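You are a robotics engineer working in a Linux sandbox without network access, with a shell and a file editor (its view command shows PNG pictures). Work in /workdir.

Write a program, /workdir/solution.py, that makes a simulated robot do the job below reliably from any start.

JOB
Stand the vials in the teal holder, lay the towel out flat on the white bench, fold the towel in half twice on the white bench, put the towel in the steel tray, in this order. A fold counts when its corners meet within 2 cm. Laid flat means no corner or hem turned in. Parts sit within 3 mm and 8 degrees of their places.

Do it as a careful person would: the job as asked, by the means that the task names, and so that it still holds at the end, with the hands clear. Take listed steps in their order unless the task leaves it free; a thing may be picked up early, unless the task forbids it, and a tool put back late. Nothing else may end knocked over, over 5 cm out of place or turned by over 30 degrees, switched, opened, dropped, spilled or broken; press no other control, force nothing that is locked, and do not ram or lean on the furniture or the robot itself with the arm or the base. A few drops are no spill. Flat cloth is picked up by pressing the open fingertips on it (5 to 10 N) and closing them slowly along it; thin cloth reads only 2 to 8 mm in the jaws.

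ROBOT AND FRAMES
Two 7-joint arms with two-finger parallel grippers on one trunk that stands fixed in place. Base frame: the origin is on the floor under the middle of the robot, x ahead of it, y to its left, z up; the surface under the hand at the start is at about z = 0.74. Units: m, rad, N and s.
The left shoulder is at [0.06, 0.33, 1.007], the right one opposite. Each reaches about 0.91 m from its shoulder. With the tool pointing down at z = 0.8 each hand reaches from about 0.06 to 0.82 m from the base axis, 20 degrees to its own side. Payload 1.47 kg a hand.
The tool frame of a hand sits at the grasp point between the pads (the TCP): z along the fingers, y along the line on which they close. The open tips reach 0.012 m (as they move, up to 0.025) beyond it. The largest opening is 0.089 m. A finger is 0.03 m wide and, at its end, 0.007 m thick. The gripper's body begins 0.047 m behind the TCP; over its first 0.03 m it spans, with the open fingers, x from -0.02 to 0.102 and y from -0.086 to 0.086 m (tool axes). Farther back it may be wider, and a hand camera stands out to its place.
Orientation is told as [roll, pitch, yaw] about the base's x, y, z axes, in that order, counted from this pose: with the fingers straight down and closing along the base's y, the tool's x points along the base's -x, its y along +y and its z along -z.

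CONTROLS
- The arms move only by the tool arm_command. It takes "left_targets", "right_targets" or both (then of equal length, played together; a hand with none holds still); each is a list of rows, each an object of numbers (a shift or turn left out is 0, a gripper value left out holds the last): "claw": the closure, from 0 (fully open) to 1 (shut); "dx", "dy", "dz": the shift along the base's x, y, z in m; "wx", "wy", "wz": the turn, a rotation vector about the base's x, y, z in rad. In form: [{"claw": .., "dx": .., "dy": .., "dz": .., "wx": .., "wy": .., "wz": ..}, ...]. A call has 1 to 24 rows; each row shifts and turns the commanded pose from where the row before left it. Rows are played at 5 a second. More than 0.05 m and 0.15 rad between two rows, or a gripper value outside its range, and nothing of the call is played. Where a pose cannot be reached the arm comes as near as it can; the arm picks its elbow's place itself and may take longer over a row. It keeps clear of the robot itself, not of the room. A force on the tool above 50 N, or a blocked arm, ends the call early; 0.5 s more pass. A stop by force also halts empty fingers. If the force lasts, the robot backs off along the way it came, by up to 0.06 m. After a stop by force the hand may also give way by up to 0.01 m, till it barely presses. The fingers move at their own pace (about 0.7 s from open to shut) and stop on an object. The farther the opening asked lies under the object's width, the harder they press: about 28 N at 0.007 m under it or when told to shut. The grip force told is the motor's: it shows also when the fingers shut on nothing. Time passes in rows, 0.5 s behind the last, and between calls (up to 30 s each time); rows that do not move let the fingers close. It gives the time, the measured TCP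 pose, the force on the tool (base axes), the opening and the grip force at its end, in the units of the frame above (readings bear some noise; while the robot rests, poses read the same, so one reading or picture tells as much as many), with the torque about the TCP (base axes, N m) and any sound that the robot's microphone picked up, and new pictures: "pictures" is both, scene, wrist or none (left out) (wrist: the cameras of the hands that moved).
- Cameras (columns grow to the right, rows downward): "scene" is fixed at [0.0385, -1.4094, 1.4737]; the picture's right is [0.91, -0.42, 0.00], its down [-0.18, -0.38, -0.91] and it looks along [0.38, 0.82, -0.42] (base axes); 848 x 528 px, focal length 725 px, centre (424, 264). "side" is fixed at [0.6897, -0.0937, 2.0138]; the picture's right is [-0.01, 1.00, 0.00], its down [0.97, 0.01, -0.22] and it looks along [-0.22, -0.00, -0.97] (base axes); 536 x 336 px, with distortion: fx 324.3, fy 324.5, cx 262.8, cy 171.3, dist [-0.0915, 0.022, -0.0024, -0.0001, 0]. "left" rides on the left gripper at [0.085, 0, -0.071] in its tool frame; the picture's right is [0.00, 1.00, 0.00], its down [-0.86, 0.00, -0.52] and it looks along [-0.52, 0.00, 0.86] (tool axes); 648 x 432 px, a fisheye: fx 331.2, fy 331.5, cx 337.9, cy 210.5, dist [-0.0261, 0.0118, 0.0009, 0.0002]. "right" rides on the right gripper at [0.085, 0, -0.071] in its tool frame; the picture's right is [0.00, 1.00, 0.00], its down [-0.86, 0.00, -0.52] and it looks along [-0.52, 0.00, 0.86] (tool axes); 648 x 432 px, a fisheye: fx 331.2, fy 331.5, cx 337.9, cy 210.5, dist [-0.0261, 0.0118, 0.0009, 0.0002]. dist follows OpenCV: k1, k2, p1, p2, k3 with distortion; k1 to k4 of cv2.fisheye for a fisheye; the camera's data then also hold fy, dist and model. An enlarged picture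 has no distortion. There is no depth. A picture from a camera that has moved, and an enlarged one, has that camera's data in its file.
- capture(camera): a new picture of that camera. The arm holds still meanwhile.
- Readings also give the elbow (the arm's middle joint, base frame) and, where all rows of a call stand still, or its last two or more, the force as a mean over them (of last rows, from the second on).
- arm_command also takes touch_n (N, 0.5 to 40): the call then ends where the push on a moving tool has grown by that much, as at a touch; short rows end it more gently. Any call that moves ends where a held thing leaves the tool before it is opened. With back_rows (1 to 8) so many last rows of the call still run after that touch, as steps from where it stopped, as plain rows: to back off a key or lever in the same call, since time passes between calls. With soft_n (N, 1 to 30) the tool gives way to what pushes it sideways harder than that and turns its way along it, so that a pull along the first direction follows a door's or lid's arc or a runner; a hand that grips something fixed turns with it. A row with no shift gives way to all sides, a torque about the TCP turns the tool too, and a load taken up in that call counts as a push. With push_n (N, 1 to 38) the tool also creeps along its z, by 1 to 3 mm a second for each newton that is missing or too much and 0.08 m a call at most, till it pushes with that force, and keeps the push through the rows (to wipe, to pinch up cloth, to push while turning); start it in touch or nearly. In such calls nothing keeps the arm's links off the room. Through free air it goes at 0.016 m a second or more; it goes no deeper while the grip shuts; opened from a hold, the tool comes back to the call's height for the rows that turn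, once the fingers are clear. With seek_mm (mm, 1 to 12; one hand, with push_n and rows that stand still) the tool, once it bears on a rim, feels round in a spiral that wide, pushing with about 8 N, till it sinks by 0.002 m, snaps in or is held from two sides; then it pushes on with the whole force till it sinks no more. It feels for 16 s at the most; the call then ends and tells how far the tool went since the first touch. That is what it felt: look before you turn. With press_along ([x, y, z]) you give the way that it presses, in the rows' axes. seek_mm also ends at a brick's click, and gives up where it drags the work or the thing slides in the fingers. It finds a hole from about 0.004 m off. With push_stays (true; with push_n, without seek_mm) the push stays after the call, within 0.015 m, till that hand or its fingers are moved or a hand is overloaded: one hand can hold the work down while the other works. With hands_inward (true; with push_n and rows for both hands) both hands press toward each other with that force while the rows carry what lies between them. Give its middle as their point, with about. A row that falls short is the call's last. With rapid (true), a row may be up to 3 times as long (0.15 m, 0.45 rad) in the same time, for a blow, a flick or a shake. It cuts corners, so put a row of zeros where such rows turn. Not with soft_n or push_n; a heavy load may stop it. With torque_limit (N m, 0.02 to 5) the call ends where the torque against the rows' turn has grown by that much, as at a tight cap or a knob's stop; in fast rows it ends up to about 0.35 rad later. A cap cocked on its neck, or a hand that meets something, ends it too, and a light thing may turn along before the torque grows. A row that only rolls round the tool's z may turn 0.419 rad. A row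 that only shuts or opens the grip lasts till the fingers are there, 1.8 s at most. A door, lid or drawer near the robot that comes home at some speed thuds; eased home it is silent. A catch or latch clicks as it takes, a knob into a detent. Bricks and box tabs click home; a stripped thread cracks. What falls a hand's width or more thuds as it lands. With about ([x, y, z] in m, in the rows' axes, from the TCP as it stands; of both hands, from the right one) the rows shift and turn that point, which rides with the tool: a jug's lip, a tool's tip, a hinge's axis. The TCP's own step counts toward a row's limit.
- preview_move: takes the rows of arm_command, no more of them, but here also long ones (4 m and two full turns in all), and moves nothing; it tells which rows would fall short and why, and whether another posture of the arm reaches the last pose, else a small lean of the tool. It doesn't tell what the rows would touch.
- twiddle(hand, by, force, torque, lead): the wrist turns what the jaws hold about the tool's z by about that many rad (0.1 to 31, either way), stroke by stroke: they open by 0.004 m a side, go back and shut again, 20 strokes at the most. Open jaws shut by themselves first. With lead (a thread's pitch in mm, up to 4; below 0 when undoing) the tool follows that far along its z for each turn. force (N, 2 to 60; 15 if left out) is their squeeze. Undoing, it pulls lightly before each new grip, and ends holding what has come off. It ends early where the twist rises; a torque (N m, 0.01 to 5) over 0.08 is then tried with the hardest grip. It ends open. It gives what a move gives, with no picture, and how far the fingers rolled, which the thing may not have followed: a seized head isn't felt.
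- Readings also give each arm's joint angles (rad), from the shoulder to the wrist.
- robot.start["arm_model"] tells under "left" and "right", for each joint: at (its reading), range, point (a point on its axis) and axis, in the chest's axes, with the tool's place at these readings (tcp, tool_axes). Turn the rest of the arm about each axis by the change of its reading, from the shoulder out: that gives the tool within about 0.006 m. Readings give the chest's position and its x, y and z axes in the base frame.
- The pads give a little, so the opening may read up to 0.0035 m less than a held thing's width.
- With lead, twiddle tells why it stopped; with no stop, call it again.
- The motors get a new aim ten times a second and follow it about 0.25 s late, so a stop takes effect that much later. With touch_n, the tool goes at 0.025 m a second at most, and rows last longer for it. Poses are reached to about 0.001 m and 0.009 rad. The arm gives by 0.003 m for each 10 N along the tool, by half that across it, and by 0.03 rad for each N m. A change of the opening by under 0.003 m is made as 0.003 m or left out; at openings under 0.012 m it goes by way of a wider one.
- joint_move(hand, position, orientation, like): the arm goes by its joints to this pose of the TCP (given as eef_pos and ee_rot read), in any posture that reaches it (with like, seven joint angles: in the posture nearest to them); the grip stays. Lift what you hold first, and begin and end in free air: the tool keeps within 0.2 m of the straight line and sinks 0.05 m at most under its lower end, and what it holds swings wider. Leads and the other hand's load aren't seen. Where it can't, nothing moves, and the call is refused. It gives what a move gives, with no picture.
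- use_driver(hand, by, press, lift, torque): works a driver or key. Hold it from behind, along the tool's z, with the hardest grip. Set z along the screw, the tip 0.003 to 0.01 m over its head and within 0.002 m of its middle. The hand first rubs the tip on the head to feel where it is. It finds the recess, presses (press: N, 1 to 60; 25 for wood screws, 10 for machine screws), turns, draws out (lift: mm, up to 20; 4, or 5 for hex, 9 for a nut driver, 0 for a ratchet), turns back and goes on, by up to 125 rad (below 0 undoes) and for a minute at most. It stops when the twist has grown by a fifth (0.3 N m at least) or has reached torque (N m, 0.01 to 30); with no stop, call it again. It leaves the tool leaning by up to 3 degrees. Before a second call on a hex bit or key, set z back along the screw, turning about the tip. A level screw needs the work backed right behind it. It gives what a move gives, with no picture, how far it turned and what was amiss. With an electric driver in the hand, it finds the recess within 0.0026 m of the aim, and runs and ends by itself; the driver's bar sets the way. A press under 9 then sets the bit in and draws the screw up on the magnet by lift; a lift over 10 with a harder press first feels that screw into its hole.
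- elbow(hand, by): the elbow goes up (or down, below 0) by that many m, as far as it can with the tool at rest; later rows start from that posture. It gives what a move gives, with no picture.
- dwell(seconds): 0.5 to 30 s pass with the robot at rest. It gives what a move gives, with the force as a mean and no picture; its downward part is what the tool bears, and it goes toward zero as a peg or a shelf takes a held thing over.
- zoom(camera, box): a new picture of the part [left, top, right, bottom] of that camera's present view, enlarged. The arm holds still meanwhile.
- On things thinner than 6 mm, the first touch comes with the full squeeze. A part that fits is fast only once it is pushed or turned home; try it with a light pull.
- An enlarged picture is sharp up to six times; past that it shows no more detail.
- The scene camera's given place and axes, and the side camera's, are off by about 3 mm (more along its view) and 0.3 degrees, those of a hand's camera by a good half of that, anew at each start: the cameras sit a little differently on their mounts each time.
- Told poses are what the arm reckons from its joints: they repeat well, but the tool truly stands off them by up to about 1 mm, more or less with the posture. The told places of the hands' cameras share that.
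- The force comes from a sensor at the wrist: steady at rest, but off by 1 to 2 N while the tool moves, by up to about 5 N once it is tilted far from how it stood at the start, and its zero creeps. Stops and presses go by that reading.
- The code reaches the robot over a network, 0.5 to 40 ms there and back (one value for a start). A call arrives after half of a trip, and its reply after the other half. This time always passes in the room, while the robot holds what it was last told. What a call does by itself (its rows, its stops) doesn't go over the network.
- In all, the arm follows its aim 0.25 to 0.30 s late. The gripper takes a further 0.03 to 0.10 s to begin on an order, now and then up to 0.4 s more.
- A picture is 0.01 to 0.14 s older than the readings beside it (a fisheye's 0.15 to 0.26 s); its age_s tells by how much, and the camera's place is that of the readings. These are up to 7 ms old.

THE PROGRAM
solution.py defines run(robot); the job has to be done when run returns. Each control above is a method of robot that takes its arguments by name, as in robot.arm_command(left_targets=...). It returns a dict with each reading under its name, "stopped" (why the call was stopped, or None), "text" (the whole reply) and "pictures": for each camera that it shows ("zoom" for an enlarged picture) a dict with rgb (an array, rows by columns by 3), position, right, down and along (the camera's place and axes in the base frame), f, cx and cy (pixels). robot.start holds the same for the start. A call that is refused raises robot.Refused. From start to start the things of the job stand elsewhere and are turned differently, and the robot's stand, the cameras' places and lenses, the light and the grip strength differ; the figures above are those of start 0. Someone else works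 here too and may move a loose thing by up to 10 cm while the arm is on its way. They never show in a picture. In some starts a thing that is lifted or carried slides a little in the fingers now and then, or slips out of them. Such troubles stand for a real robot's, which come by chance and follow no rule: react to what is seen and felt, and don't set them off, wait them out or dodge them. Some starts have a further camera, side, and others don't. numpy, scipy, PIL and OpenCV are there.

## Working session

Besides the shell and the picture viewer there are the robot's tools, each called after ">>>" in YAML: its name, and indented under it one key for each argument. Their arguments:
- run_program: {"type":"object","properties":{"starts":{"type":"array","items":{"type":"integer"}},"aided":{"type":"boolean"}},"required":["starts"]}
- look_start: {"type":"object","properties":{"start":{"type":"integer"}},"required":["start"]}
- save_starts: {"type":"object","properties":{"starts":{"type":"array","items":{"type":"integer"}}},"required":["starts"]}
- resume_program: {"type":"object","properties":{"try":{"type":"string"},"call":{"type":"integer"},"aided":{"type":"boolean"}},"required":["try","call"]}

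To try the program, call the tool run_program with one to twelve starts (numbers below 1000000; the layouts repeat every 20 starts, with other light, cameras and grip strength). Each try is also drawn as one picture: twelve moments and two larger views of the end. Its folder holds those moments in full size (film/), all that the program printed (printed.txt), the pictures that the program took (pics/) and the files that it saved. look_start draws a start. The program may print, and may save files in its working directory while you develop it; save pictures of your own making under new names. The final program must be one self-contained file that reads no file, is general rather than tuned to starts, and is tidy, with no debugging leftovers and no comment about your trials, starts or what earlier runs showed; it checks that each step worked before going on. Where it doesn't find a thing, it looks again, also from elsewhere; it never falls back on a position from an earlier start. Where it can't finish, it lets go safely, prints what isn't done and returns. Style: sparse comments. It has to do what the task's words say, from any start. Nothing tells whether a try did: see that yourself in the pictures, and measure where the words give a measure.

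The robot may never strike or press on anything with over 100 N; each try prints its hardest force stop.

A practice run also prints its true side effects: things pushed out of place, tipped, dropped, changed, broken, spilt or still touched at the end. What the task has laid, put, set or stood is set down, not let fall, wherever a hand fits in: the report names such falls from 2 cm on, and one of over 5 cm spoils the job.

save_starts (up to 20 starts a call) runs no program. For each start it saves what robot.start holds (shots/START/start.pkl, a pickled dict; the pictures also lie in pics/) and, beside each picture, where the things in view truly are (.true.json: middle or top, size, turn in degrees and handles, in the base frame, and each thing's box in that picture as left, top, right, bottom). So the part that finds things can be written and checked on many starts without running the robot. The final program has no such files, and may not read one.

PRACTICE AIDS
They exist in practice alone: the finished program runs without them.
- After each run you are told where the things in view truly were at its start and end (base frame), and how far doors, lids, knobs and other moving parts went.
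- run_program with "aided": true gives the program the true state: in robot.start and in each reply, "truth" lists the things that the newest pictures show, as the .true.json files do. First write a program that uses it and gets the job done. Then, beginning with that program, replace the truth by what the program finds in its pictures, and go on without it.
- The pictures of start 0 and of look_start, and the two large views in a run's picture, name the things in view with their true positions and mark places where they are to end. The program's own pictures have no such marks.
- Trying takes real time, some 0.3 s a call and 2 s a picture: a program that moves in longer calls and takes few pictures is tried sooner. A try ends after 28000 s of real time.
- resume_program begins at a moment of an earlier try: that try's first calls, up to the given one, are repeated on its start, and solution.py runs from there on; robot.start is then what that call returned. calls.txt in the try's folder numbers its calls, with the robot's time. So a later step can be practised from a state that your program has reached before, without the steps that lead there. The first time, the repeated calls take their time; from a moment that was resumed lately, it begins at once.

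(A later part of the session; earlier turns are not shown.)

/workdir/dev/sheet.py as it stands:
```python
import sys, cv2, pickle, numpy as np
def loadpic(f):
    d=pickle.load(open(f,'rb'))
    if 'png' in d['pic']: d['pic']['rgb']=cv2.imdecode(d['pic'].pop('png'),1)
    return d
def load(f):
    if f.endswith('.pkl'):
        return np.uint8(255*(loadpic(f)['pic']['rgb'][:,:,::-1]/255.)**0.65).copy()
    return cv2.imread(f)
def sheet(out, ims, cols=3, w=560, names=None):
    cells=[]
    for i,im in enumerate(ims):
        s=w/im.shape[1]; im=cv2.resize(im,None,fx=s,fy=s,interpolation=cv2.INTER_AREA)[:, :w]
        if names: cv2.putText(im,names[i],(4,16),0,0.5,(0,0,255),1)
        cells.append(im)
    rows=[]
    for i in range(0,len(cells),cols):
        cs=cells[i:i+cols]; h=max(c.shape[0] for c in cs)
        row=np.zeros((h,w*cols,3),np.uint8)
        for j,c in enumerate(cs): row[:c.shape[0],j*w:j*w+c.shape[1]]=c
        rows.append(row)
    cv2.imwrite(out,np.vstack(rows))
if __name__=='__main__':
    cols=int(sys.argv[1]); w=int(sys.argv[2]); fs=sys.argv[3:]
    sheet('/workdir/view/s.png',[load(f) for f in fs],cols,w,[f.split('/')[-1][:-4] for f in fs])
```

```bash
cd /workdir && head -c 29000 src/f_towel.py
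```

```text
# width: the jaws' opening; bite: from the edge that they close across to the inner finger; tilt: lowers the outer
# finger to the bench; inset: from the outline to the middle of the fingers; retry: what the next try adds to that
Pinch = namedtuple("Pinch", "width bite tilt inset retry press")
TIP = Pinch(0.04, 0.0, 0.0, 0.016, 0.005, 6.5)
TUFT = Pinch(0.04, 0.0, 0.0, 0.044, -0.01, 6.5)
HEM = Pinch(0.036, 0.032, 0.02, 0.016, 0.005, 8.0)
RIDGE = Pinch(0.04, 0.0, 0.0, 0.013, 0.005, 8.0)
CREASE = Pinch(0.04, 0.021, 0.09, 0.016, 0.0, 7.0)
FIRM_HOLD = 0.0014
SCOOP_TILT = 0.8
CREASE_TILT = 0.7
OVER_THE_RIM = ((0.06, 0.185), (0.06, 0.128), (0.0, 0.125), (-0.04, 0.117), (-0.075, 0.095), (-0.11, 0.06),
                (-0.145, 0.015), (-0.166, -0.016), (-0.173, -0.024))
Grip = namedtuple("Grip", "point out outer pinch")
Grip.__doc__ = "The jaws close along out, near a point of the outline that faces outer."


def between_fingers(grip):
    pinch = grip.pinch
    return grip.point - pinch.inset * grip.outer + (pinch.width / 2 - pinch.bite if pinch.bite else 0) * grip.out


def next_try(grip):
    return grip._replace(point=grip.point - grip.pinch.retry * (grip.outer + bool(grip.pinch.bite) * grip.out))


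def line_grips(ends, out, pinch):
    """Grips for the two ends of a line, given by hand."""
    axis = unit(ends["left"] - ends["right"])
    out = across(axis) * np.sign(across(axis) @ out)
    return {hand: Grip(ends[hand], out, SIDE[hand] * axis, pinch) for hand in HANDS}


def corner_grip(corner, pinch):
    return Grip(corner.p, across(corner.out), corner.out, pinch)


def by_hand(pair, key=lambda p: p[1]):
    return dict(zip(HANDS, sorted(pair, key=key, reverse=True)))


class Scoop(namedtuple("Scoop", "corner way splay camera depth opening")):
    """The left hand's approach to an edge that runs to the right from a corner; the cloth lies along the way."""

    def pose(self, inset, forward, height=0.002, width=None):
        point = at(self.corner - inset * across(self.way) + forward * self.way, BENCH_Z + height)
        pointing = turned(self.way, -self.splay)
        yaw = yaw_for("left", self.corner, self.camera * across(pointing))
        return lower_tip_at(point, yaw, SCOOP_TILT * pointing, self.opening if width is None else width)


class Hold:
    """Poses for two hands that hold the towel between them and turn it till they stand on an axis."""

    def __init__(self, arms, axis):
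        left, right = (arms.tips(hand)[:2] for hand in HANDS)
        self.middle, self.apart, self.heading = (left + right) / 2, norm(left - right), heading(left - right)
        self.turn = wrap(heading(axis) - self.heading)
        self.yaws = {hand: arms.aim[hand].yaw for hand in HANDS}

    def poses(self, xy, z, share=1.0, lean=UPRIGHT):
        poses = {}
        for hand in HANDS:
            point = at(xy + SIDE[hand] * self.apart / 2 * along(self.heading + share * self.turn), z)
            yaw = within_wrist(hand, point, self.yaws[hand] + share * self.turn)
            poses[hand] = tips_at(point, yaw, lean_to_reach(hand, point, lean))
        return poses

    def trailing(self, tail, way):
        """Lays half a towel's length down along a way from tail on; every layer is dragged all the while."""
        top = HANGING + 0.012
        knots = ((-0.035, top), (-0.028, HANGING), (0.015, HANGING - 0.012), (0.07, HANGING - 0.042),
                 (0.13, 0.06), (HANGING - 0.012, 0.016), (HANGING, 0.009))
        return [self.poses(tail + shift * way, BENCH_Z + height, lean=0.45 * (height / top - 1) * way) for shift, height in knots]


class Fingers:
    """Pinches cloth up and lets it go."""

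    def __init__(self, arms):
        self.arms = arms

    def holding(self):
        return [hand for hand in HANDS if 0.0009 < self.arms.width(hand) < 0.0125]

    def choose_yaws(self, grips, axis):
        """Yaws that keep the cameras out of the other hand's way and the wrists in range, also once on the axis."""
        points = np.array([grip.point for grip in grips.values()])
        turn = wrap(heading(axis) - heading(points[0] - points[1])) if len(points) == 2 else 0.0

        def cost(yaws):
            total, bodies = 0.0, []
            for (hand, grip), yaw in zip(grips.items(), yaws):
                later = points.mean(0) + turned(grip.point - points.mean(0), turn)
                total += abs(yaw - self.arms.aim[hand].yaw) + 20 * (abs(wrist_turn(hand, grip.point, yaw) - np.pi) > 2.8)
                total += 10 * (abs(wrist_turn(hand, later, yaw + turn) - np.pi) > 2.6)
                total += 5 * (grip.pinch == TUFT and along(yaw) @ grip.outer < 0)
                bodies.append(between_fingers(grip) - np.linspace(0, 0.06, 4)[:, None] * along(yaw))
            if len(bodies) == 2:
                total += 1000 * max(0.0, 0.115 - np.linalg.norm(bodies[0][:, None] - bodies[1], axis=2).min())
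            return total

        options = [[yaw_for(hand, grip.point, s * grip.outer) for s in (1, -1)] for hand, grip in grips.items()]
        return dict(zip(grips, min(itertools.product(*options), key=cost)))

    @staticmethod
    def over(hand, grip, yaw, height):
        point = between_fingers(grip)
        outward = grip.outer * np.sign(grip.outer @ along(azimuth(hand, point)))
        for angle in np.arange(0.0, 0.4, 0.02):
            lean = angle * outward - grip.pinch.tilt * grip.out
            if stretch(hand, tips_at(at(point, BENCH_Z), yaw, lean)) < STRETCH_LIMIT:
                break
        return tips_over(point, height, yaw, lean, grip.pinch.width)

    def refined(self, hand, grip):
        view = self.arms.look(hand)
        if grip.pinch in (TIP, TUFT):
            point = find_tip(view, grip.point, grip.outer)
        elif grip.pinch == HEM:
            point = find_corner(view, grip.point, grip.out, grip.outer, 0.012)
        elif grip.pinch == CREASE:
            point = find_corner(view, grip.point, grip.out, grip.outer)
        else:
            point = find_middle(view, grip.point, grip.outer)
        print('take', hand, grip.point, point, round(self.arms.aim[hand].yaw, 2), self.arms.aim[hand].lean)
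        return None if point is None else grip._replace(point=point)

    def close(self, grips):
        """Presses the open fingertips on the cloth and closes them slowly along it."""
        arms = self.arms
        for _ in range(4):
            excess = {hand: arms.force(hand)[2] - grip.pinch.press for hand, grip in grips.items()}
            if max(map(abs, excess.values())) < 1.5:
                break
            arms.go({hand: arms.shifted(hand, excess[hand] * 0.0005 * UP) for hand in grips})
        for hand, grip in grips.items():
            if grip.pinch == CREASE:  # drawing the top layer back rolls the crease up off the bench
                arms.go({hand: arms.shifted(hand, at(-0.008 * grip.out, 0.0))}, step=0.003)
        for share in (0.62, 0.32, 0.0, 0.0):
            if arms.go({hand: arms.shifted(hand, width=share * grip.pinch.width) for hand, grip in grips.items()}) and not share:
                break

    def floor(self, hand):
        """Where the hand would be with its fingertips on the bench."""
        return at(self.arms.aim[hand].p, BENCH_Z + (self.arms.position(hand) - self.arms.tips(hand))[2])

    def lift(self, hands, height):
        self.arms.sync(hands)
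        self.arms.go({hand: self.arms.aim[hand]._replace(p=self.floor(hand) + height * UP) for hand in hands}, step=0.01)

    def take(self, grips, axis=LEFTWARD):
        """Pinches the towel after a close look and lifts it a little; a hand with a poor hold tries again."""
        arms, hands = self.arms, list(grips)
        yaws = self.choose_yaws(grips, axis)

        def descend(*heights):
            return arms.go({hand: [self.over(hand, grip, yaws[hand], h) for h in heights] for hand, grip in grips.items()})

        arms.roll(yaws)
        if not descend(0.14, 0.085, 0.085):
            return False
        grips = {hand: self.refined(hand, grip) for hand, grip in grips.items()}
        arms.sync(hands)
        if not all(grips.values()) or not descend(0.05, 0.02, 0.009, 0.004, -0.0007):
            return False
        for last in (False, False, True):
            self.close(grips)
            self.lift(hands, 0.035)
            peek(self, 'lifted'); print('widths', [arms.width(h) for h in hands])
            grips = {hand: next_try(grip) for hand, grip in grips.items() if arms.width(hand) < FIRM_HOLD}
            if self.holding() == hands and (last or not grips):
                return True
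            self.lift(hands, 0.008)
            if last or not grips or not descend(0.008, 0.008, 0.004, -0.0007):
                break
        self.let_go(hands, 0.03)
        return False

    def draw_taut(self, hold, xy, z, apart):
        hold.apart = max(hold.apart, apart)
        self.arms.go(hold.poses(xy, z), step=0.003, touch_n=2.5)
        hold.apart = norm(self.arms.tips("left") - self.arms.tips("right")) - 0.001
        print('apart', hold.apart, self.arms.force('left'), self.arms.force('right'), self.arms.width('left'), self.arms.width('right'))
        peek(self, 'hang')
        return len(self.holding()) == 2

    def carry(self, steps, step):
        """Plays poses, given by hand; tells whether these hands still hold the towel at the last of them."""
        arms, hands = self.arms, list(steps[0])
        for _ in range(3):
            if arms.go({hand: [poses[hand] for poses in steps] for hand in hands}, step) or self.holding() != hands:
                break
            offsets = [norm(poses[hands[0]].p - arms.position(hands[0])) for poses in steps]
            steps = steps[min(np.argmin(offsets) + 1, len(steps) - 1):]
        return self.holding() == hands and all(norm(steps[-1][hand].p - arms.position(hand)) < 0.015 for hand in hands)

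    def scoop(self, scoop, held, raised, beside, least):
        """While the right hand raises an edge, a left finger slides under it and on to the corner; there the jaws shut."""
        arms, under, depth, (low, high) = self.arms, scoop.pose, scoop.depth, raised
        entry, end = (scoop.corner - held) @ across(scoop.way) - beside, 0.018
        for _ in range(3):
            if "right" not in self.holding():
                break
            arms.go({"right": [low, high]}, step=0.01)
            arms.go({"left": [under(entry - 0.044, -0.06, 0.05), under(entry, -0.05, 0.03)] + 2 * [under(entry, -0.01, 0.006)]})
            arms.sync(["left"])
            peek(self, 'entry')
            if (arms.go({"left": [under(entry, 0.01), under(entry, depth + 0.013), under(entry - 0.034, depth + 0.01)]}, step=0.006)
                    and arms.go({"left": under((entry + end) / 2 - 0.012, depth + 0.005), "right": low}, step=0.005)
                    and arms.go({"left": under(end, depth)}, step=0.005, touch_n=8.0)):
                peek(self, 'scooped')
                widths = *np.arange(scoop.opening - 0.008, 0.01, -0.01), 0.0, 0.0
                arms.go({"left": [under(end, depth, width=width) for width in widths]})
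                print('widths', [arms.width(h) for h in HANDS])
                if len(self.holding()) == 2 and least < arms.width("left") < 0.008:
                    return True
            arms.go({"left": [arms.shifted("left", 0.006 * UP, 0.02), arms.shifted("left", at(-0.06 * scoop.way, 0.016))]}, step=0.01)
        return False

    def take_strip(self, corner, way):
        """Both layers of the open corner for the left hand; the right hand's jaws are still round the crease."""
        arms, left = self.arms, across(way)
        arms.go({"right": arms.shifted("right", width=0.0)})
        held, yaw = arms.tips("right")[:2], arms.aim["right"].yaw
        raised = [tips_at(at(held + forward * way, BENCH_Z + height), yaw + swing, tilt * turned(left, swing))
                  for forward, height, tilt, swing in ((0.005, 0.03, CREASE_TILT, 0.0), (0.014, 0.056, 1.05, 0.25))]
        scoop = Scoop(corner, way, splay=0.0, camera=-1, depth=0.018, opening=0.08)
        ready = scoop.pose(0.018, -0.03, 0.12)
        arms.go({"left": arms.aim["left"]._replace(p=ready.p + at(0.1 * way + 0.05 * left, 0.1))})
        arms.roll({"left": ready.yaw})
        return arms.go({"left": ready}) and self.scoop(scoop, held, raised, 0.021, 0.88 * min(arms.width("right"), 0.0024))

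    def take_pack(self, corner, way):
        """All layers of the crease's open end for the left hand; the right hand holds its closed end."""
        arms, left = self.arms, across(way)
        held, yaw = arms.tips("right")[:2], arms.aim["right"].yaw
        raised = [tips_at(at(held + forward * way + 0.004 * left, BENCH_Z + height), yaw, 0.25 * way + tilt * left)
                  for forward, height, tilt in ((0.004, 0.025, 0.12), (0.01, 0.045, 0.2))]
        arms.go({"right": raised}, step=0.01)
        peek(self, 'raised')
        seen = find_corner(arms.look("left"), corner, -way, left)
        print('pack corner', corner, seen)
        if seen is None:
            return False
        scoop = Scoop(seen, way, splay=0.5, camera=1, depth=0.036, opening=0.07)
        ready = scoop.pose(-0.04, 0.08, 0.075)
        arms.swing("left", ready, (0.5, 2.4, -0.6))
        return arms.go({"left": [ready, scoop.pose(0.0, -0.04, 0.045)]}) and self.scoop(scoop, held, raised, 0.064, 0.0035)

    def hand_over(self):
        """Both hands stand the stiff crease up; the right one slides to its middle and takes it alone."""
        arms, held = self.arms, self.arms.tips("right")[:2]
        left = unit((arms.tips("left") - 0.017 * arms.axes("left")[:, 2])[:2] - held)
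        way, apart = -across(left), (arms.tips("left")[:2] - held) @ left

        def on_crease(hand, shift, height, tilt, width=None):
            point = at(held + 0.025 * way + shift * left, BENCH_Z + height)
            return tips_at(point, yaw_for(hand, point, SIDE[hand] * left), 0.1 * way + tilt * left)._replace(width=width)

        if not self.carry([{"left": on_crease("left", apart - 0.002, 0.05, -0.35), "right": on_crease("right", 0.0, 0.063, 0.1)}], 0.01):
            return False
        for height in (0.05, 0.04):
            arms.go({"right": arms.shifted("right", width=0.05)})
            arms.go({"right": [on_crease("right", apart - 0.07, height, 0.1, width) for width in (0.05, 0.05, 0.03, 0.015, 0.0, 0.0)]}, step=0.01)
            print('handed', [arms.width(h) for h in HANDS])
            if "right" in self.holding() and arms.width("right") > 0.003:
                self.let_go(["left"], 0.04)
                return True
        return False

    def turn_over(self, strip):
        """Carries the end that both hands hold over to the far one; the right hand rolls over with it."""
        arms, far, way = self.arms, strip.far, unit(strip.far - strip.near)
        start, yaws = {hand: arms.tips(hand) for hand in HANDS}, {hand: arms.aim[hand].yaw for hand in HANDS}
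        left = across(way)
        apart = (start["left"] - start["right"])[:2] @ left

        def poses(share, slack):
            crease = far - slack * way - (TOWEL / 2 - 0.0245 + strip.spare) * left
            ends = {"left": at(crease - 0.032 * way + apart * left, BENCH_Z + 0.02), "right": at(crease - 0.008 * way, BENCH_Z + 0.014)}
            points = {hand: start[hand] + np.sin(np.pi * share / 2) ** 2 * (ends[hand] - start[hand])
                      + 0.1 * np.sin(np.pi * share) * UP for hand in HANDS}
            off_forearm = np.interp(share, (0.0, 0.125, 0.25, 0.5), (0.0, 0.22, 0.22, 0.0)) * left
            leans = {"left": np.interp(share, (0.0, 0.7), (SCOOP_TILT, -0.45)) * way + off_forearm, "right": CREASE_TILT * left}
            rolls = {"left": 0.0, "right": -np.pi * min(1.0, 1.1 * share)}
            return {hand: tips_at(p, yaws[hand] + rolls[hand], lean_to_reach(hand, p, leans[hand])) for hand, p in points.items()}

        # the lower half slides a little, so its corner is sighted twice on the way
        for shares, out, aside in (((0.125, 0.25, 0.375, 0.5, 0.5), left, way), ((0.625, 0.75, 0.85, 0.85), way, left)):
            if not self.carry([poses(share, 0.014) for share in shares], 0.02):
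                return
            far = far + (find_edge(arms.look("left"), far - 0.03 * aside, out, 0.015) or 0.0) * out
            print('far', far); note(self)
        if self.carry([poses(0.93, 0.003), poses(1.0, 0.0)], 0.02):
            peek(self, 'turned')
            arms.go({hand: [arms.shifted(hand, width=width)] + [self.away(hand, at(k * off, z)) for k, z in ((0, 0), (1, 0.01), (1.5, 0.07))]
                     for hand, width, off in (("left", 0.04, 0.02 * way), ("right", 0.014, -0.02 * left))}, step=0.02)
            self.pat("left", far - 0.012 * (way + left), BENCH_Z)

    def away(self, hand, by):
        """The present pose with the fingertips shifted, leaning farther out if the arm needs it."""
        aim = self.arms.aim[hand]
        point = aim.p + tip_reach(0.0) * tool_axes(aim.yaw, aim.lean)[:, 2] + by
        return tips_at(point, aim.yaw, lean_to_reach(hand, point, aim.lean))._replace(width=None)

    def pat(self, hand, xy, z):
        """Presses curled corners flat."""
        def over(height):
            return tips_over(xy, z - BENCH_Z + height, yaw, lean_to_reach(hand, at(xy, z)), 0.0)

        yaw = self.arms.aim[hand].yaw
        if self.arms.go({hand: [over(0.08), over(0.05), over(0.05)]}):
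            peek(self, 'pat')
            self.arms.sync([hand])
            self.arms.go({hand: [over(height) for height in (0.02, 0.008, 0.0, 0.0, 0.0, 0.06)]}, step=0.015)

    def let_go(self, hands, width):
        arms = self.arms
        peek(self, 'release')
        arms.go({hand: [arms.shifted(hand, width=width)] + [self.away(hand, z * UP) for z in (0.0, 0.008, 0.02, 0.11)]
                 for hand in hands})


class Towel:
    """Spreads the towel, folds it twice and lays it in the tray; begins anew if a step spoils it."""

    def __init__(self, arms, bench):
        self.arms, self.bench, self.fingers = arms, bench, Fingers(arms)
        self.cloth = find_towel(bench.views)
        self.shunned = []
        self.held_hem = -AHEAD
        self.strip = None
        self.steps_done = 0

    def run(self):
        self.look()
        for attempt in range(4):
            if attempt:
                self.steps_done = 0
                self.shake_out()
            for step in (self.spread, self.fold_once, self.fold_again, self.stow):
                print('==', step.__name__)
                if not step():
                    break
                self.steps_done += 1
            else:
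                return
            if ONCE: break
        raise Failed("the towel did not come to lie as it should")

    @staticmethod
    def viewpoint(hand, xy):
        offset = xy - shoulder(hand)[:2]
        p = at(shoulder(hand)[:2] + min(norm(offset), 0.56) * unit(offset), LOOK_Z)
        return Pose(p, yaw_for(hand, p, SIDE[hand] * LEFTWARD), UPRIGHT, 0.016)

    def look(self, near=None, z=CLOTH_Z):
        if near is None:
            near = self.cloth.box.centre if self.cloth else np.array([0.5, 0.0])
        for shift in (0.0, 0.0, 0.25, -0.25):
            middle = np.array([max(near[0], 0.36), np.clip(near[1] + shift, -0.3, 0.3)])
            self.arms.park({hand: self.viewpoint(hand, middle + 0.15 * SIDE[hand] * LEFTWARD) for hand in HANDS})
            views = [self.arms.look(hand) for hand in HANDS]
            self.bench.note_holder(views)
            self.bench.clutter = find_clutter(self.bench.views + views)
            self.cloth = c = find_towel(views, z)
            if c: print('cloth share %.3f whole %d ragged %.3f' % (c.share, c.whole, c.ragged), 'sides', c.sides.round(3), 'missing', c.missing.round(3), 'quad', c.quad.round(3).tolist())
            note(self)
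            if self.cloth and self.cloth.whole:
                return
            if self.cloth:
                near = self.cloth.box.centre
        if not self.cloth:
            raise Failed("the towel is nowhere to be seen")

    def free_spot(self):
        return self.bench.free_spot(TOWEL / 2 + 0.04, [0.5, 0.0])

    def free_corners(self):
        """The outline's corners that fingers can get down to."""
        return [c for c in self.cloth.corners() if all(abs(box.gap(c.p - 0.02 * c.out)) > 0.03 for box in self.bench.furniture())]

    def spread(self):
        vain = 0
        for _ in range(CYCLES):
            share, corners = self.cloth.share, self.choose_corners()
            if corners and vain < 2:
                self.hang_and_lay(corners)
                vain = vain + 1 if self.cloth.share < min(share + 0.1, 0.8) else 0
            else:
                self.shake_out()
                vain = 0
            if self.lies_flat(0.935, 0.012) or share > 0.9 and self.lies_flat(0.925, 0.018):
                return True
        return False

    def lies_flat(self, share, missing):
        return self.cloth.misfit(TOWEL, TOWEL) < 0.025 and self.cloth.missing.max() < missing and self.cloth.share > share

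    def is_hem(self, a, b):
        v = Box(a.p, unit(b.p - a.p), None).local(self.cloth.outline)[:, 1]
        return 0.7 < norm(a.p - b.p) / TOWEL < 1.05 and min(v.max(), -v.min()) < 0.025

    def choose_corners(self):
        """Two points of the outline that are likely to be corners of the towel, best the ends of one hem."""
        def merit(pair):
            a, b = pair.values()
            blunt = sum(max(0.0, c.angle - 1.7) for c in (a, b))
            shunned = sum(nearest(self.shunned, c.p, 0.05) is not None for c in (a, b))
            far = sum(max(0.0, norm(c.p - shoulder(hand)[:2]) - 0.71) for hand, c in pair.items())
            slant, abreast = unit(a.p - b.p)
            return (self.is_hem(a, b) * (1.6 + 0.6 * slant) + 6 * min(norm(a.p - b.p), 0.34) + abreast
                    - 2 * blunt - 0.3 * shunned - 15 * far)

        print('corners', [(c.p.round(3).tolist(), round(c.angle, 2)) for c in self.cloth.corners()])
        pairs = [by_hand(pair, lambda c: c.p[1]) for pair in itertools.combinations(self.free_corners(), 2)
                 if norm(pair[0].p - pair[1].p) > 0.2]
        return max(pairs, key=merit, default=None)

    def hang_and_lay(self, corners):
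        """Hangs the towel between the hands, draws it taut and trails it out on the bench."""
        arms, fingers, spot = self.arms, self.fingers, self.free_spot()
        ends, hem = {hand: c.p for hand, c in corners.items()}, self.is_hem(*corners.values())
        print('spot', spot, 'pair', ends, hem); print('NOTE', 'hem' if hem else 'diag')
        inward = self.cloth.outline.mean(0) - ends["left"]
        if hem:
            grips = {hand: grip if 1.2 < corners[hand].angle < 2.05 else corner_grip(corners[hand], TIP)
                     for hand, grip in line_grips(ends, -inward, HEM).items()}
        else:
            # a pinch at the very tip curls it, which only suits the corner that is taken again
            grips = {"left": corner_grip(corners["left"], TIP), "right": corner_grip(corners["right"], TUFT)}
        self.shunned = list(ends.values())
        if not fingers.take(grips):
            return self.look()
        hold = Hold(arms, LEFTWARD)
        way = AHEAD * np.sign(inward @ across(ends["left"] - ends["right"])) if hem else AHEAD
        top, start = BENCH_Z + TOWEL + 0.005, spot - (TOWEL / 2 + 0.03) * way
        up = [hold.poses(hold.middle, BENCH_Z + 0.06, 0.0), hold.poses((hold.middle + spot) / 2, BENCH_Z + 0.24, 0.5),
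              hold.poses(spot - 0.05 * AHEAD, top)]
        if fingers.carry(up, 0.035) and fingers.draw_taut(hold, spot - 0.05 * AHEAD, top, TOWEL - 0.022 if hem else 0.39):
            end = spot + (TOWEL / 2 - 0.02) * way if hold.apart < TOWEL else self.room_for(spot + 0.13 * way, hold.apart)
            knots = ((0.0, top - BENCH_Z), (0.4, 0.2), (0.8, 0.05), (0.93, 0.018), (1.0, 0.006))
            if fingers.carry([hold.poses(start + t * (end - start), BENCH_Z + height) for t, height in knots], 0.03):
                self.shunned = [arms.tips(hand)[:2] for hand in HANDS]
                self.held_hem = (self.held_hem + way) / 2 if self.cloth.share > 0.85 else way
                fingers.let_go(HANDS, 0.045)
        self.put_down()
        self.look(spot)

    def room_for(self, middle, apart):
        """Shifts a place for both hands sideways till each has room."""
        room = self.bench.clearance()
        shifts = np.linspace(-0.1, 0.1, 21)[:, None] * LEFTWARD
        gaps = np.minimum(*(on_plan(room, middle + shifts + s * apart / 2 * LEFTWARD) for s in (1, -1)))
        return middle + shifts[np.argmax(np.minimum(gaps, 0.08) - 0.1 * abs(shifts[:, 1]))]

    def shake_out(self):
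        """Lifts the towel by a tuft of its top layer, so that it falls open and shows other corners."""
        def cost(choice):
            hand, corner = choice
            return abs(corner.angle - np.pi / 2) + 3 * abs(norm(corner.p - shoulder(hand)[:2]) - 0.58)

        print('NOTE shake')
        choices = [(hand_for([c.p]), c) for c in self.free_corners()]
        if not choices:
            raise Failed("the towel offers no hold")
        hand, corner = min(choices, key=cost)
        self.bench.stand_aside(OTHER[hand])
        self.fingers.take({hand: corner_grip(corner, TUFT)})
        self.put_down()
        self.look()

    def put_down(self):
        """If a hand still holds the towel, trails it across the free spot and lets go."""
        arms, spot = self.arms, self.free_spot()
        if not self.fingers.holding():
            return
        hand = self.fingers.holding()[-1]
        arms.go({OTHER[hand]: arms.shifted(OTHER[hand], width=0.04)})
        self.bench.stand_aside(OTHER[hand])
        way, first = unit([1.0, SIDE[hand]]), arms.tips(hand)
        points = [at(first + 0.3 * (at(spot, 0) - first), BENCH_Z + 0.4)]
        points += [at(spot + shift * way, BENCH_Z + height) for shift, height in ((-0.05, 0.52), (-0.2, 0.48), (0.16, 0.06), (0.21, 0.012))]
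        for point in points:
            arms.go({hand: tips_at(point, within_wrist(hand, point, arms.aim[hand].yaw), lean_to_reach(hand, point))}, 0.035)
        self.cloth, self.shunned = None, [arms.tips(hand)[:2]]
        self.fingers.let_go([hand], 0.045)

    def pinch_up(self, size, grips, axis=LEFTWARD):
        """Takes the towel by these grips while it is a rectangle of about that size."""
        for _ in range(4):
            if self.cloth.misfit(*size) > 0.035:
                break
            if self.fingers.take(grips(), axis):
                return True
            self.look()
        return False

    def strip_place(self):
        """Where the towel, folded once, leaves room for the hands, and a heading that the left wrist can point along."""
        room = np.minimum(*(on_plan(self.bench.clearance(), PLAN + s * TOWEL / 4 * AHEAD) for s in (1, -1))) - TOWEL / 4
        elbow_room = self.bench.tray.gap(PLAN - [TOWEL / 2 - 0.03, TOWEL / 4])
        score = 4 * np.minimum(room, 0.025) + 2 * np.minimum(elbow_room, 0.11) - np.linalg.norm(PLAN - [0.49, 0.01], axis=2)
        middle = PLAN.reshape(-1, 2)[score.argmax()]
        return middle, along(np.clip(azimuth("left", middle + [-TOWEL / 2, TOWEL / 4]) + 0.65, 0.0, 0.5))

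    def fold_once(self):
        """Lifts the towel by its middle line, so that the halves hang together, and trails it out lengthwise.
        The hem that was held keeps a curl and would tuck under if it led; turned this way, it trails."""
        def middle(a, b):
            a, b = self.cloth.tip(a, unit(a - b)), self.cloth.tip(b, unit(b - a))
            return (a + b) / 2 + max(0.0, TOWEL - 0.004 - norm(a - b)) / 2 * self.held_hem

        def grips():
            return line_grips({hand: middle(*self.cloth.edge(SIDE[hand] * LEFTWARD)) for hand in HANDS}, AHEAD, RIDGE)

        arms, fingers = self.arms, self.fingers
        spot, way = self.strip_place()
        print('strip place', spot, way)
        if not self.pinch_up((TOWEL, TOWEL), grips, way):
            return False
        hold, top, left = Hold(arms, way), BENCH_Z + HANGING + 0.03, across(way)
        up = [hold.poses(hold.middle + t * (spot - hold.middle), top, t) for t in np.linspace(0, 1, 7)]
        if (fingers.carry(up, 0.02) and fingers.draw_taut(hold, spot, top, TOWEL - 2 * RIDGE.inset)
                and fingers.carry(hold.trailing(spot + TOWEL / 4 * left, -left), 0.015)):
            arms.go({"right": arms.shifted("right", width=0.014)})
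            fingers.let_go(["left"], 0.018)
            arms.park({"left": self.viewpoint("left", spot + 0.1 * LEFTWARD)})
            self.strip = find_strip(arms.look("left"), spot, way)
            note(self)
            if self.strip:
                return True
            fingers.let_go(["right"], 0.018)
        self.put_down()
        self.look(spot)
        return False

    def fold_again(self):
        strip = self.strip
        way = unit(str
```

```bash
cd /workdir && sed -n '/def fold_again/,$p' src/f_towel.py; cat dev/dbg.py; cat dev/mock.py; ls runs | tail -20
```

```text
    def fold_again(self):
        strip = self.strip
        way = unit(strip.far - strip.near)
        if self.fingers.take_strip(strip.near, way):
            self.fingers.turn_over(strip)
        self.put_down()
        self.look(strip.far - TOWEL / 4 * (way + across(way)))
        peek(self, 'lying')
        return self.cloth.misfit(TOWEL / 2, TOWEL / 2) < FOLD_SLACK

    def pick_up_pack(self):
        """Ends with the middle of the last crease in the right hand."""
        def grips():
            return line_grips(by_hand(self.cloth.edge(-AHEAD)), -AHEAD, CREASE)

        arms, fingers = self.arms, self.fingers
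        for _ in range(3):
            if not self.pinch_up((TOWEL / 2, TOWEL / 2), lambda: {"right": grips()["right"]}):
                break
            corner, way = grips()["left"].point, -grips()["left"].out
            if fingers.take_pack(corner, way) and fingers.hand_over():
                return True
            if fingers.holding():
                back = {hand: at(((corner - arms.tips(hand)[:2]) @ way + 0.01) * way, 0.012) for hand in fingers.holding()}
                arms.go({hand: arms.aim[hand]._replace(p=fingers.floor(hand) + by) for hand, by in back.items()}, step=0.01)
            fingers.let_go(HANDS, 0.03)
            self.look()
        return False

    def stow(self):
        """Draws the towel into the tray over the far rim, which brushes its flaring layers together."""
        def held(xy, z, tilt=0.0):
            lean = lean_to_reach("right", at(xy, z), tilt * way + 0.1 * across(way))
            return tips_at(at(xy, z), yaw_for("right", xy, -across(way)), lean)

        arms, bench, fingers = self.arms, self.bench, self.fingers
        if not self.pick_up_pack():
            return False
        start, way = arms.tips("right")[:2], -across(along(arms.aim["right"].yaw))
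        arms.park({"left": self.viewpoint("left", start + [-0.1, 0.2])})
        path = [held(start + 0.04 * way, BENCH_Z + 0.11), held(start + 0.07 * way, TRAY_RIM_Z + OVER_THE_RIM[0][1])]
        for _ in range(3):
            tray = bench.tray
            way = along(wrap(heading(tray.axis), np.pi / 2))
            rim = tray.centre + TRAY_HALF * way - 0.008 * across(way)
            ready, *draw = (held(rim + shift * way, TRAY_RIM_Z + height, np.clip(-3 * shift, 0.0, 0.3)) for shift, height in OVER_THE_RIM)
            if not fingers.carry([{"right": pose} for pose in path + [ready]], 0.025):
                break
            arms.go({"left": self.viewpoint("left", tray.centre + [-0.1, 0.35])})
            print('tray seen', bench.note_holder([arms.look("left")]), tray.centre, bench.tray.centre)
            peek(self, 'hang')
            path = []
            if norm(bench.tray.centre - tray.centre) < 0.012:
                if fingers.carry([{"right": pose} for pose in draw], 0.012):
                    fingers.let_go(["right"], 0.03)
                break
        self.put_down()
        self.look(bench.tray.centre, TRAY_FLOOR_Z + 0.004)
        peek(self, 'lying')
        return self.cloth.misfit(TOWEL / 2, TOWEL / 2) < FOLD_SLACK and bench.tray.gap(self.cloth.quad).max() < 0


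import time as _time, json as _json
_L = []
def _log():
    if not _L: _L.append(open('log.txt', 'w', buffering=1))
    return _L[0]
say = print
def print(*a): say('  #', *a, file=_log())
class Spy:
    def __init__(s, robot):
        s._r = robot; s.start = robot.start; s.Refused = robot.Refused; s.n = 0; s.truth = robot.start.get('truth'); s.t0 = _time.time()
        if 'left_eef_pos' not in s.start:
            s.start = dict(s.start, **{k: v for k, v in robot.dwell(seconds=0.5).items() if k != 'pictures'}); s.n = 1
        s.log = _log(); s.pic = 0; s.limit = 1e9
    def towel(s):
        for t in s.truth or []:
            if t['name'] == 'towel': return t
    def corners(s): return np.array(s.towel()['own_corners'])
    def __getattr__(s, name):
        f = getattr(s._r, name)
        def g(**kw):
            if _time.time() - s.t0 > s.limit: raise Failed('dev time limit')
            t = _time.time(); r = f(**kw); s.n += 1
            if r.get('truth'): s.truth = r['truth']
            line = '%d %s %.0fs' % (s.n, name, _time.time() - t)
            if 'clock' in r:
                line += ' t=%.1f' % r['clock']
                for h in HANDS:
                    if h + '_targets' in kw or name != 'arm_command':
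                        line += ' %s n%d %s r%s F%s w%.4f g%.0f j7 %.2f' % (h[0].upper(), len(kw.get(h + '_targets', [])), r[h + '_eef_pos'], [round(v, 2) for v in r[h + '_ee_rot']], r[h + '_force'], r[h + '_grip_width'], r[h + '_grip_force'], r[h + '_joint angles'][6])
                line += ' ' + str({k: v for k, v in kw.items() if 'targets' not in k} or '')
                extra = [l for l in r['text'].split('\n') if not l.startswith(('left_', 'right_', 'chest', 'clock', 'left joints', 'right joints', 'stops so far'))]
                if extra: line += ' !! ' + ' | '.join(extra)[:300]
            else:
                line += ' ' + str({k: v for k, v in kw.items() if 'targets' not in k})
                if name == 'preview_move': line += r['text'][:400]
            for c, p in (r.get('pictures') or {}).items():
                import pickle
                q = dict(p); q['png'] = cv2.imencode('.png', q.pop('rgb'))[1]
                pickle.dump(dict(pic=q, truth=r.get('truth')), open('p%03d_%s.pkl' % (s.n, c), 'wb'))
                tw = [t for t in r.get('truth') or [] if t['name'] == 'towel']
                if tw: line += ' %s open %s top %s' % (tw[0]['own_corners'], tw[0]['lies_open'], tw[0]['top_z'])
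            s.log.write(line.replace(', ', ',') + '\n')
            return r
        return g

CYCLES = 4; ONCE = True; VARIANT = 9; FOLD_LEAN = 0.4; SWEEP = 0.0; PEEK = ()
def note(t):
    tw = t.arms.robot.towel()
    if tw:
        c = np.array(tw['own_corners']); d = [norm(c[i] - c[j]) for i in range(4) for j in range(i)]
        print('  TRUE n%d open %.2f top %.3f' % (t.arms.robot.n, tw['lies_open'], tw['top_z']), tw['own_corners'], 'd', (np.sort(d) * 1000).round().astype(int).tolist())
_scene = []
def peek(t, what):
    if what not in PEEK: return
    a = t.arms
    if what in ('hang', 'lying'):
        if not _scene: _scene.append(View(a.robot.start['pictures']['scene']) if 'scene' in (a.robot.start.get('pictures') or {}) else a.look('scene'))
        v = _scene[0]; p = (a.tips('left') + a.tips('right')) / 2; p[2] = (p[2] + .74) / 2
        R = max(0.15, 0.6 * norm(a.tips('left') - a.tips('right')), p[2] - .7)
        if what == 'lying': p = at(t.cloth.box.centre, .75); R = t.cloth.box.half.max() * 1.25
        u = v.project(p); k = R * v.focal[0] / norm(p - v.origin)
        try: a.zoom('scene', [max(0, u[0] - 1.2 * k), max(0, u[1] - k), min(v.level.shape[1], u[0] + 1.2 * k), min(v.level.shape[0], u[1] + k)])
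        except a.robot.Refused: pass
    if what == 'raised':
        u = _scene[0].project(a.tips('right') + [.03, .04, -0.02]); a.zoom('scene', [u[0] - 54, u[1] - 40, u[0] + 54, u[1] + 40])
    elif 'end' in PEEK:
        if not _scene: _scene.append(a.look('scene'))
        u = _scene[0].project(a.tips('right') - [0, 0, 0.005]); a.zoom('scene', [u[0] - 24, u[1] - 24, u[0] + 24, u[1] + 24])
        a.zoom('right', [338 - 60, 255 - 70, 338 + 60, 255 + 50])
    elif what in ('scooped', 'turned', 'entry', 'pat'): a.zoom('left', [338 - 200, 255 - 120, 338 + 200, 255 + 130])
    elif what not in ('hang', 'lying'):
        for h in HANDS: a.zoom(h, [338 - 150, 255 - 150, 338 + 150, 255 + 50])
    print('  peek', what, a.robot.n, [a.width(h) for h in HANDS]); note(t)

def setup(robot, ox=0.0, oy=0.0):
    """For resumed tries: the known furniture by hand."""
    np.set_printoptions(precision=4, suppress=True, legacy='1.25')
    r = Spy(robot); a = Arms(r); b = Bench(a); o = np.array([ox, oy])
    b.holder = Box(o + [.284, -.415], along(np.pi / 2), HOLDER_HALF); b.tray = Box(o + [.427, -.415], along(0), np.full(2, TRAY_HALF)); b.rack = Box(o + [.261, .195], along(np.pi / 2), RACK_HALF)
    t = Towel.__new__(Towel); t.arms = a; t.bench = b; t.cloth = None; t.shunned = []; t.fingers = Fingers(a); t.steps_done = 0; t.held_hem = -AHEAD
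    b.clutter = Box(o + [.543, -.105], along(0), np.array([.334, .489])).gap(PLAN) > 0
    return r, a, b, t
# kinematic mock with a painted towel, for catching crashes
import sys, pickle, os; sys.path.insert(0, '/workdir'); os.chdir('/tmp')
from solution import *
import solution as S
class Mock:
    class Refused(Exception): pass
    def __init__(s, n, drop=None):
        s.start = pickle.load(open('/workdir/shots/%d/start.pkl' % n, 'rb')); s.s = {k: v for k, v in s.start.items() if k not in ('pictures', 'truth')}
        s.o = np.array({0: (0, 0), 1: (0, .1), 4: (.1, 0), 11: (.15, .05), 19: (.05, .15)}[n]); s.n = 0; s.drop = drop
        s.shape = np.array([[.423, .067], [.6, .195], [.496, .336], [.42, .19]]) + s.o; s.stage = 0; s.high = False; s.maxlean = 0
    def reply(s): return dict(s.s, stopped=None, text='', pictures={})
    def dwell(s, **k): return s.reply()
    def joint_move(s, hand, position, orientation, like):
        s.s[hand + '_eef_pos'] = position; s.s[hand + '_ee_rot'] = orientation; s.s[hand + '_joint angles'] = list(like); return s.reply()
    def arm_command(s, **k):
        s.n += 1
        for h in HANDS:
            rows = k.get(h + '_targets', []); assert len(rows) <= 24
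            for r in rows:
                d = np.array([r['dx'], r['dy'], r['dz']]); w = np.array([r['wx'], r['wy'], r['wz']])
                assert norm(d) <= .05 and (norm(w) <= .15 or norm(d) < 1e-9), (d, w)
                p0 = np.array(s.s[h + '_eef_pos']); p = p0 + d; s.s[h + '_eef_pos'] = p.tolist()
                s.s[h + '_ee_rot'] = (Rotation.from_rotvec(w) * Rotation.from_euler('xyz', s.s[h + '_ee_rot'])).as_euler('xyz').tolist()
                j = list(s.s[h + '_joint angles']); j[6] += SIDE[h] * (w[2] - azimuth(h, p) + azimuth(h, p0)); s.s[h + '_joint angles'] = j
                if 'claw' in r:
                    was = s.s[h + '_grip_width']; s.s[h + '_grip_width'] = max(0.004, (1 - r['claw']) * .089)
                    if was < .005 and r['claw'] < 1 and s.high and p[2] < .8: s.next(); s.high = False
                if s.s[h + '_grip_width'] == .004 and p[2] > .85: s.high = True
                s.s[h + '_force'] = [0, 0, 8.0 * (p[2] < .769)]
        if s.drop and s.n >= s.drop and s.high: s.s['left_grip_width'] = 0.0; s.drop = None; s.stage = -1
        return s.reply()
    def next(s):
        s.stage += 1; c = np.array([max(.5, .4 + s.o[0]), s.o[1] - .08]); R = lambda c, a, b: Box(c, along(0.02), np.array([a, b])).corners()
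        s.shape = [c + np.array([[-.15, -.15], [.04, -.04], [.15, .15], [-.04, .04]]), c + np.array([[.13, -.24], [.13, .24], [-.14, 0]]), R(c, .179, .179), R(s.t.strip_place()[0], .179, .09), R(c, .09, .09), R(s.o + [.427, -.415], .09, .09)][min(s.stage, 5)]
    def capture(s, camera):
        p = dict(s.start['pictures'][camera])
        if camera in HANDS:
            R = Rotation.from_euler('xyz', s.s[camera + '_ee_rot']).as_matrix() @ FINGERS_DOWN
            p.update(position=s.s[camera + '_eef_pos'] + R @ [.085, 0, -.071], right=R @ [0, 1, 0], down=R @ unit([-.86, 0, -.52]), along=R @ unit([-.52, 0, .86]))
            v = View(p); im = np.full((432, 648, 3), 200, np.uint8)
            for poly, z, col in ((s.shape, .742, (50, 125, 100)), (Box(s.o + [.284, -.415], along(np.pi / 2), HOLDER_HALF).corners(), .763, (70, 150, 165)), (Box(s.o + [.284, -.415], along(np.pi / 2), HOLDER_HALF).corners(), .745, (70, 150, 165))):
                q = np.concatenate([np.linspace(a, b, 30) for a, b in zip(poly, np.roll(poly, -1, 0))])
                cv2.fillPoly(im, [np.int32(np.clip(v.project(np.c_[q, np.full(len(q), z)]), -2000, 2000) * 16)], col, shift=4)
            p['rgb'] = im
        return dict(pictures={camera: p})
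    def zoom(s, **k): return dict(pictures={'zoom': s.start['pictures']['scene']})
def towel(n, drop=None, variant=1):
    m = Mock(n, drop); S.VARIANT = 9; S.ONCE = False
    r, a, b, t = setup(m, *m.o); t.cloth = None; m.t = t
    try: t.run(); say(n, drop, 'done', m.n)
    except Failed as e: say(n, drop, 'failed', e)
if __name__ == '__main__':
    for n, d, v in ((0, None, 0), (11, None, 1), (4, None, 2), (19, 10, 1), (1, 60, 1)): towel(n, d, v)
070_start461
070_start462
070_start464
070_start465
070_start466
070_start471
070_start475
070_start479
070_start484
070_start491
070_start495
071_start461
072_start461
073_start461
074_start465
075_start461
076_start465
077_start348
078_start479
079_start479
```

```bash
cd /workdir && ls runs/079*; cat runs/079*/printed.txt | head -60; cat runs/079*/calls.txt | head -80
```

```text
calls.txt
film
film.png
log.txt
p003_left.pkl
p004_right.pkl
p007_left.pkl
p008_right.pkl
p010_left.pkl
p011_right.pkl
pics
printed.txt
solution.py
FAILED the holder shows no free hole
1 1.8 s arm_command
2 5.1 s arm_command
3 6.5 s arm_command
4 6.5 s capture
5 6.5 s capture
6 9.4 s arm_command
7 11.2 s joint_move
8 14.8 s arm_command
9 14.8 s capture
10 16.1 s arm_command
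11 17.3 s arm_command
12 18.6 s arm_command
13 22.8 s arm_command
14 22.8 s capture
15 24.1 s arm_command
16 26.8 s arm_command
17 28.7 s arm_command
18 34.0 s arm_command
19 34.8 s arm_command
20 34.8 s capture
21 36.2 s arm_command
22 37.5 s arm_command
23 38.9 s arm_command
24 43.4 s arm_command
25 46.7 s arm_command
26 50.2 s arm_command
27 52.3 s arm_command
28 52.3 s capture
29 52.4 s capture
30 55.3 s arm_command
31 57.1 s joint_move
32 60.6 s arm_command
33 60.6 s capture
34 62.0 s arm_command
35 63.2 s arm_command
36 64.5 s arm_command
37 66.1 s arm_command
38 66.2 s capture
39 67.1 s arm_command
40 67.8 s arm_command
41 67.8 s capture
42 68.8 s arm_command
43 69.8 s arm_command
44 70.7 s arm_command
45 71.7 s arm_command
46 93.6 s arm_command
47 95.5 s arm_command
48 96.2 s arm_command
49 100.2 s arm_command
50 100.2 s capture
51 100.3 s capture
52 102.4 s arm_command
53 104.6 s joint_move
54 104.6 s capture
55 104.7 s capture
56 107.0 s arm_command
57 107.0 s capture
58 107.1 s capture
```

```bash
cd /workdir && cat runs/079*/log.txt | cut -c1-400; python3 dev/sheet.py 3 500 runs/079*/p0*.pkl; sed -n 36,62p runs/070_start479/log.txt | cut -c1-330
```

```text
1 arm_command 1s t=96.2 L n1 [0.3329,-0.3355,0.845] r[0.0,0.0,1.57] F[-0.3,0.1,-0.3] w0.0360 g0 j7 -0.43  !! left hand out of reach,approached as far as the arm can: row 1 (row 1: the arm is stretched; short by 0.016 m and 0.0 rad)
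2 arm_command 3s t=100.2 L n15 [0.3,0.2209,1.1404] r[0.0,0.15,0.0] F[-0.4,0.3,-0.2] w0.0160 g0 j7 -2.25 R n15 [0.3,-0.2198,1.1399] r[0.01,0.14,-0.01] F[-0.5,-0.1,-0.1] w0.0157 g0 j7 -2.63 
3 capture 2s {'camera': 'left'}
4 capture 1s {'camera': 'right'}
5 arm_command 2s t=102.4 L n6 [0.4804,0.1601,1.1408] r[0.0,0.15,0.0] F[-0.3,0.0,0.0] w0.0160 g0 j7 -2.94 R n6 [0.4799,-0.1592,1.1399] r[0.01,0.14,-0.01] F[-0.3,-0.2,0.0] w0.0157 g0 j7 -2.79 
6 joint_move 2s t=104.6 L n0 [0.4801,0.1601,1.1395] r[0.0,0.15,0.0] F[-0.3,0.1,0.1] w0.0160 g0 j7 -2.78 R n0 [0.4804,-0.1595,1.14] r[0.01,0.14,-0.01] F[-0.2,0.0,0.1] w0.0157 g0 j7 -2.79 {'hand': 'left','position': [0.48,0.16,1.1400000000000001],'orientation': [0.0,0.1499999999999999,0.0],'like': [0.3846047148222136,0.0,0.0,1.415,0.0,1.808,-2.7569879387675797]}
7 capture 1s {'camera': 'left'}
8 capture 1s {'camera': 'right'}
9 arm_command 2s t=107.0 L n8 [0.4196,0.4506,1.1405] r[-0.01,0.15,0.62] F[-0.2,0.3,-0.1] w0.0160 g0 j7 -2.81 R n8 [0.4194,-0.4498,1.1398] r[0.01,0.15,-0.63] F[0.0,0.0,-0.2] w0.0157 g0 j7 -2.75 
10 capture 2s {'camera': 'left'}
11 capture 1s {'camera': 'right'}
  # stock [array([0.3102, 0.3905])] [] 1
30 arm_command 3s t=52.2 R n11 [0.3799,-0.6201,1.1397] r[-0.0,0.15,-1.03] F[0.6,0.3,-0.1] w0.0157 g0 j7 -2.87 
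31 joint_move 2s t=54.0 L n0 [0.2994,0.2198,1.1395] r[0.01,0.15,0.0] F[-0.2,0.2,-0.1] w0.0160 g0 j7 -1.38 R n0 [0.3797,-0.6198,1.1397] r[-0.0,0.15,-1.03] F[0.1,0.1,0.2] w0.0157 g0 j7 -2.87 {'hand': 'right','position': [0.38,-0.62,1.1400000000000001],'orientation': [0.0,0.15000000000000036,-1.0362574289814281],'like': [-0.7362574
32 arm_command 5s t=57.6 L n15 [0.3209,-0.0229,0.8778] r[0.0,0.0,1.57] F[0.0,0.3,-0.1] w0.0360 g0 j7 0.17 
33 capture 2s {'camera': 'left'} [[0.523,0.318,0.741],[0.473,0.217,0.75],[0.596,0.371,0.741],[0.546,0.486,0.741]] open 0.24 top 0.813
  # cap [ 0.324  -0.0232] [-0. -0.]
34 arm_command 2s t=59.1 L n4 [0.3237,-0.023,0.8104] r[-0.0,0.0,1.56] F[-0.3,0.3,-0.1] w0.0360 g0 j7 0.19 
35 arm_command 2s t=60.3 L n1 [0.3238,-0.024,0.8114] r[-0.0,0.0,1.56] F[-0.1,0.1,0.2] w0.0141 g28 j7 0.19 
36 arm_command 3s t=61.6 L n4 [0.3237,-0.0236,0.8589] r[-0.0,0.0,1.56] F[0.2,0.0,-0.3] w0.0141 g27 j7 0.17 
37 arm_command 3s t=63.0 L n8 [0.3284,-0.126,0.8589] r[-0.0,-0.0,1.57] F[-0.2,-0.3,-0.5] w0.0141 g28 j7 0.19  !! left hand out of reach,approached as far as the arm can: row 4 (row 4: joint 1 at its end (1 is at the shoulder); short by 0.027 m and 0.0 rad)
38 capture 2s {'camera': 'left'} [[0.523,0.318,0.741],[0.473,0.217,0.75],[0.596,0.371,0.741],[0.546,0.486,0.741]] open 0.24 top 0.813
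  # hole [ 0.3331 -0.2185]
39 arm_command 2s t=63.9 L n1 [0.3289,-0.1249,0.8864] r[-0.0,-0.0,1.57] F[0.2,0.2,0.2] w0.0141 g28 j7 0.18 
40 arm_command 1s t=64.6 L n4 [0.3285,-0.1267,0.8867] r[-0.0,-0.0,1.57] F[-0.4,0.1,-0.2] w0.0141 g28 j7 0.16  !! left hand out of reach,approached as far as the arm can: row 1 (row 1: joint 1 at its end (1 is at the shoulder); short by 0.023 m and 0.0 rad)
41 capture 3s {'camera': 'left'} [[0.523,0.318,0.741],[0.473,0.217,0.75],[0.596,0.371,0.741],[0.546,0.486,0.741]] open 0.24 top 0.813
  # hole [ 0.3336 -0.2205]
42 arm_command 2s t=65.6 L n9 [0.3283,-0.1268,0.8868] r[-0.0,-0.0,1.57] F[-0.1,0.3,-0.1] w0.0141 g27 j7 0.16  !! left hand out of reach,approached as far as the arm can: row 1 (row 1: joint 1 at its end (1 is at the shoulder); short by 0.019 m and 0.0 rad)
43 arm_command 3s t=67.3 L n24 [0.3342,-0.1301,0.885] r[-0.01,0.02,1.59] F[-0.1,0.3,0.3] w0.0141 g28 j7 0.14 {'touch_n': 5.0} !! left hand out of reach,approached as far as the arm can: row 6 (row 6: joint 1 at its end (1 is at the shoulder); short by 0.005 m and 0.0 rad)
  # short [0.0006 0.0912 0.0736]
44 arm_command 3s t=68.5 L n24 [0.3369,-0.1313,0.8845] r[-0.01,0.02,1.59] F[-0.1,0.2,-0.5] w0.0141 g28 j7 0.19 {'touch_n': 5.0} !! left hand out of reach,approached as far as the arm can: row 3 (row 3: joint 1 at its end (1 is at the shoulder); short by 0.005 m and 0.017 rad)
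  # short [0.0033 0.09   0.0731]
45 arm_command 2s t=69.6 L n24 [0.3384,-0.1339,0.8829] r[-0.01,0.03,1.59] F[-0.2,0.4,-0.1] w0.0141 g28 j7 0.15 {'touch_n': 5.0} !! left hand out of reach,approached as far as the arm can: row 3 (row 3: joint 1 at its end (1 is at the shoulder); short by 0.005 m and 0.0 rad)
  # short [0.0048 0.0874 0.0715]
46 arm_command 20s t=82.2 L n2 [0.3396,-0.1331,0.8481] r[-0.01,0.03,1.6] F[-0.3,0.1,0.2] w0.0141 g28 j7 0.17 {'push_n': 6.0,'seek_mm': 5.0,'press_along': [0,0,-1]} !! left hand out of reach,approached as far as the arm can: row 2 (row 2: joint 1 at its end (1 is at the shoulder); short by 0.0 m and 0.0 rad)
47 arm_command 3s t=83.7 L n4 [0.3385,-0.1334,0.9076] r[-0.01,0.03,1.6] F[-0.1,0.1,-0.1] w0.0360 g0 j7 0.18 
48 arm_command 7s t=89.0 L n24 [0.3073,0.3883,0.8778] r[-0.0,-0.0,-1.58] F[-0.3,0.0,0.0] w0.0360 g0 j7 2.19 
49 arm_command 1s t=89.8 L n1 [0.3072,0.3881,0.8776] r[0.0,0.0,-1.58] F[-0.2,0.2,0.1] w0.0360 g0 j7 2.19 
50 capture 2s {'camera': 'left'} [[0.523,0.318,0.741],[0.473,0.217,0.75],[0.596,0.371,0.741],[0.546,0.486,0.741]] open 0.24 top 0.813
```

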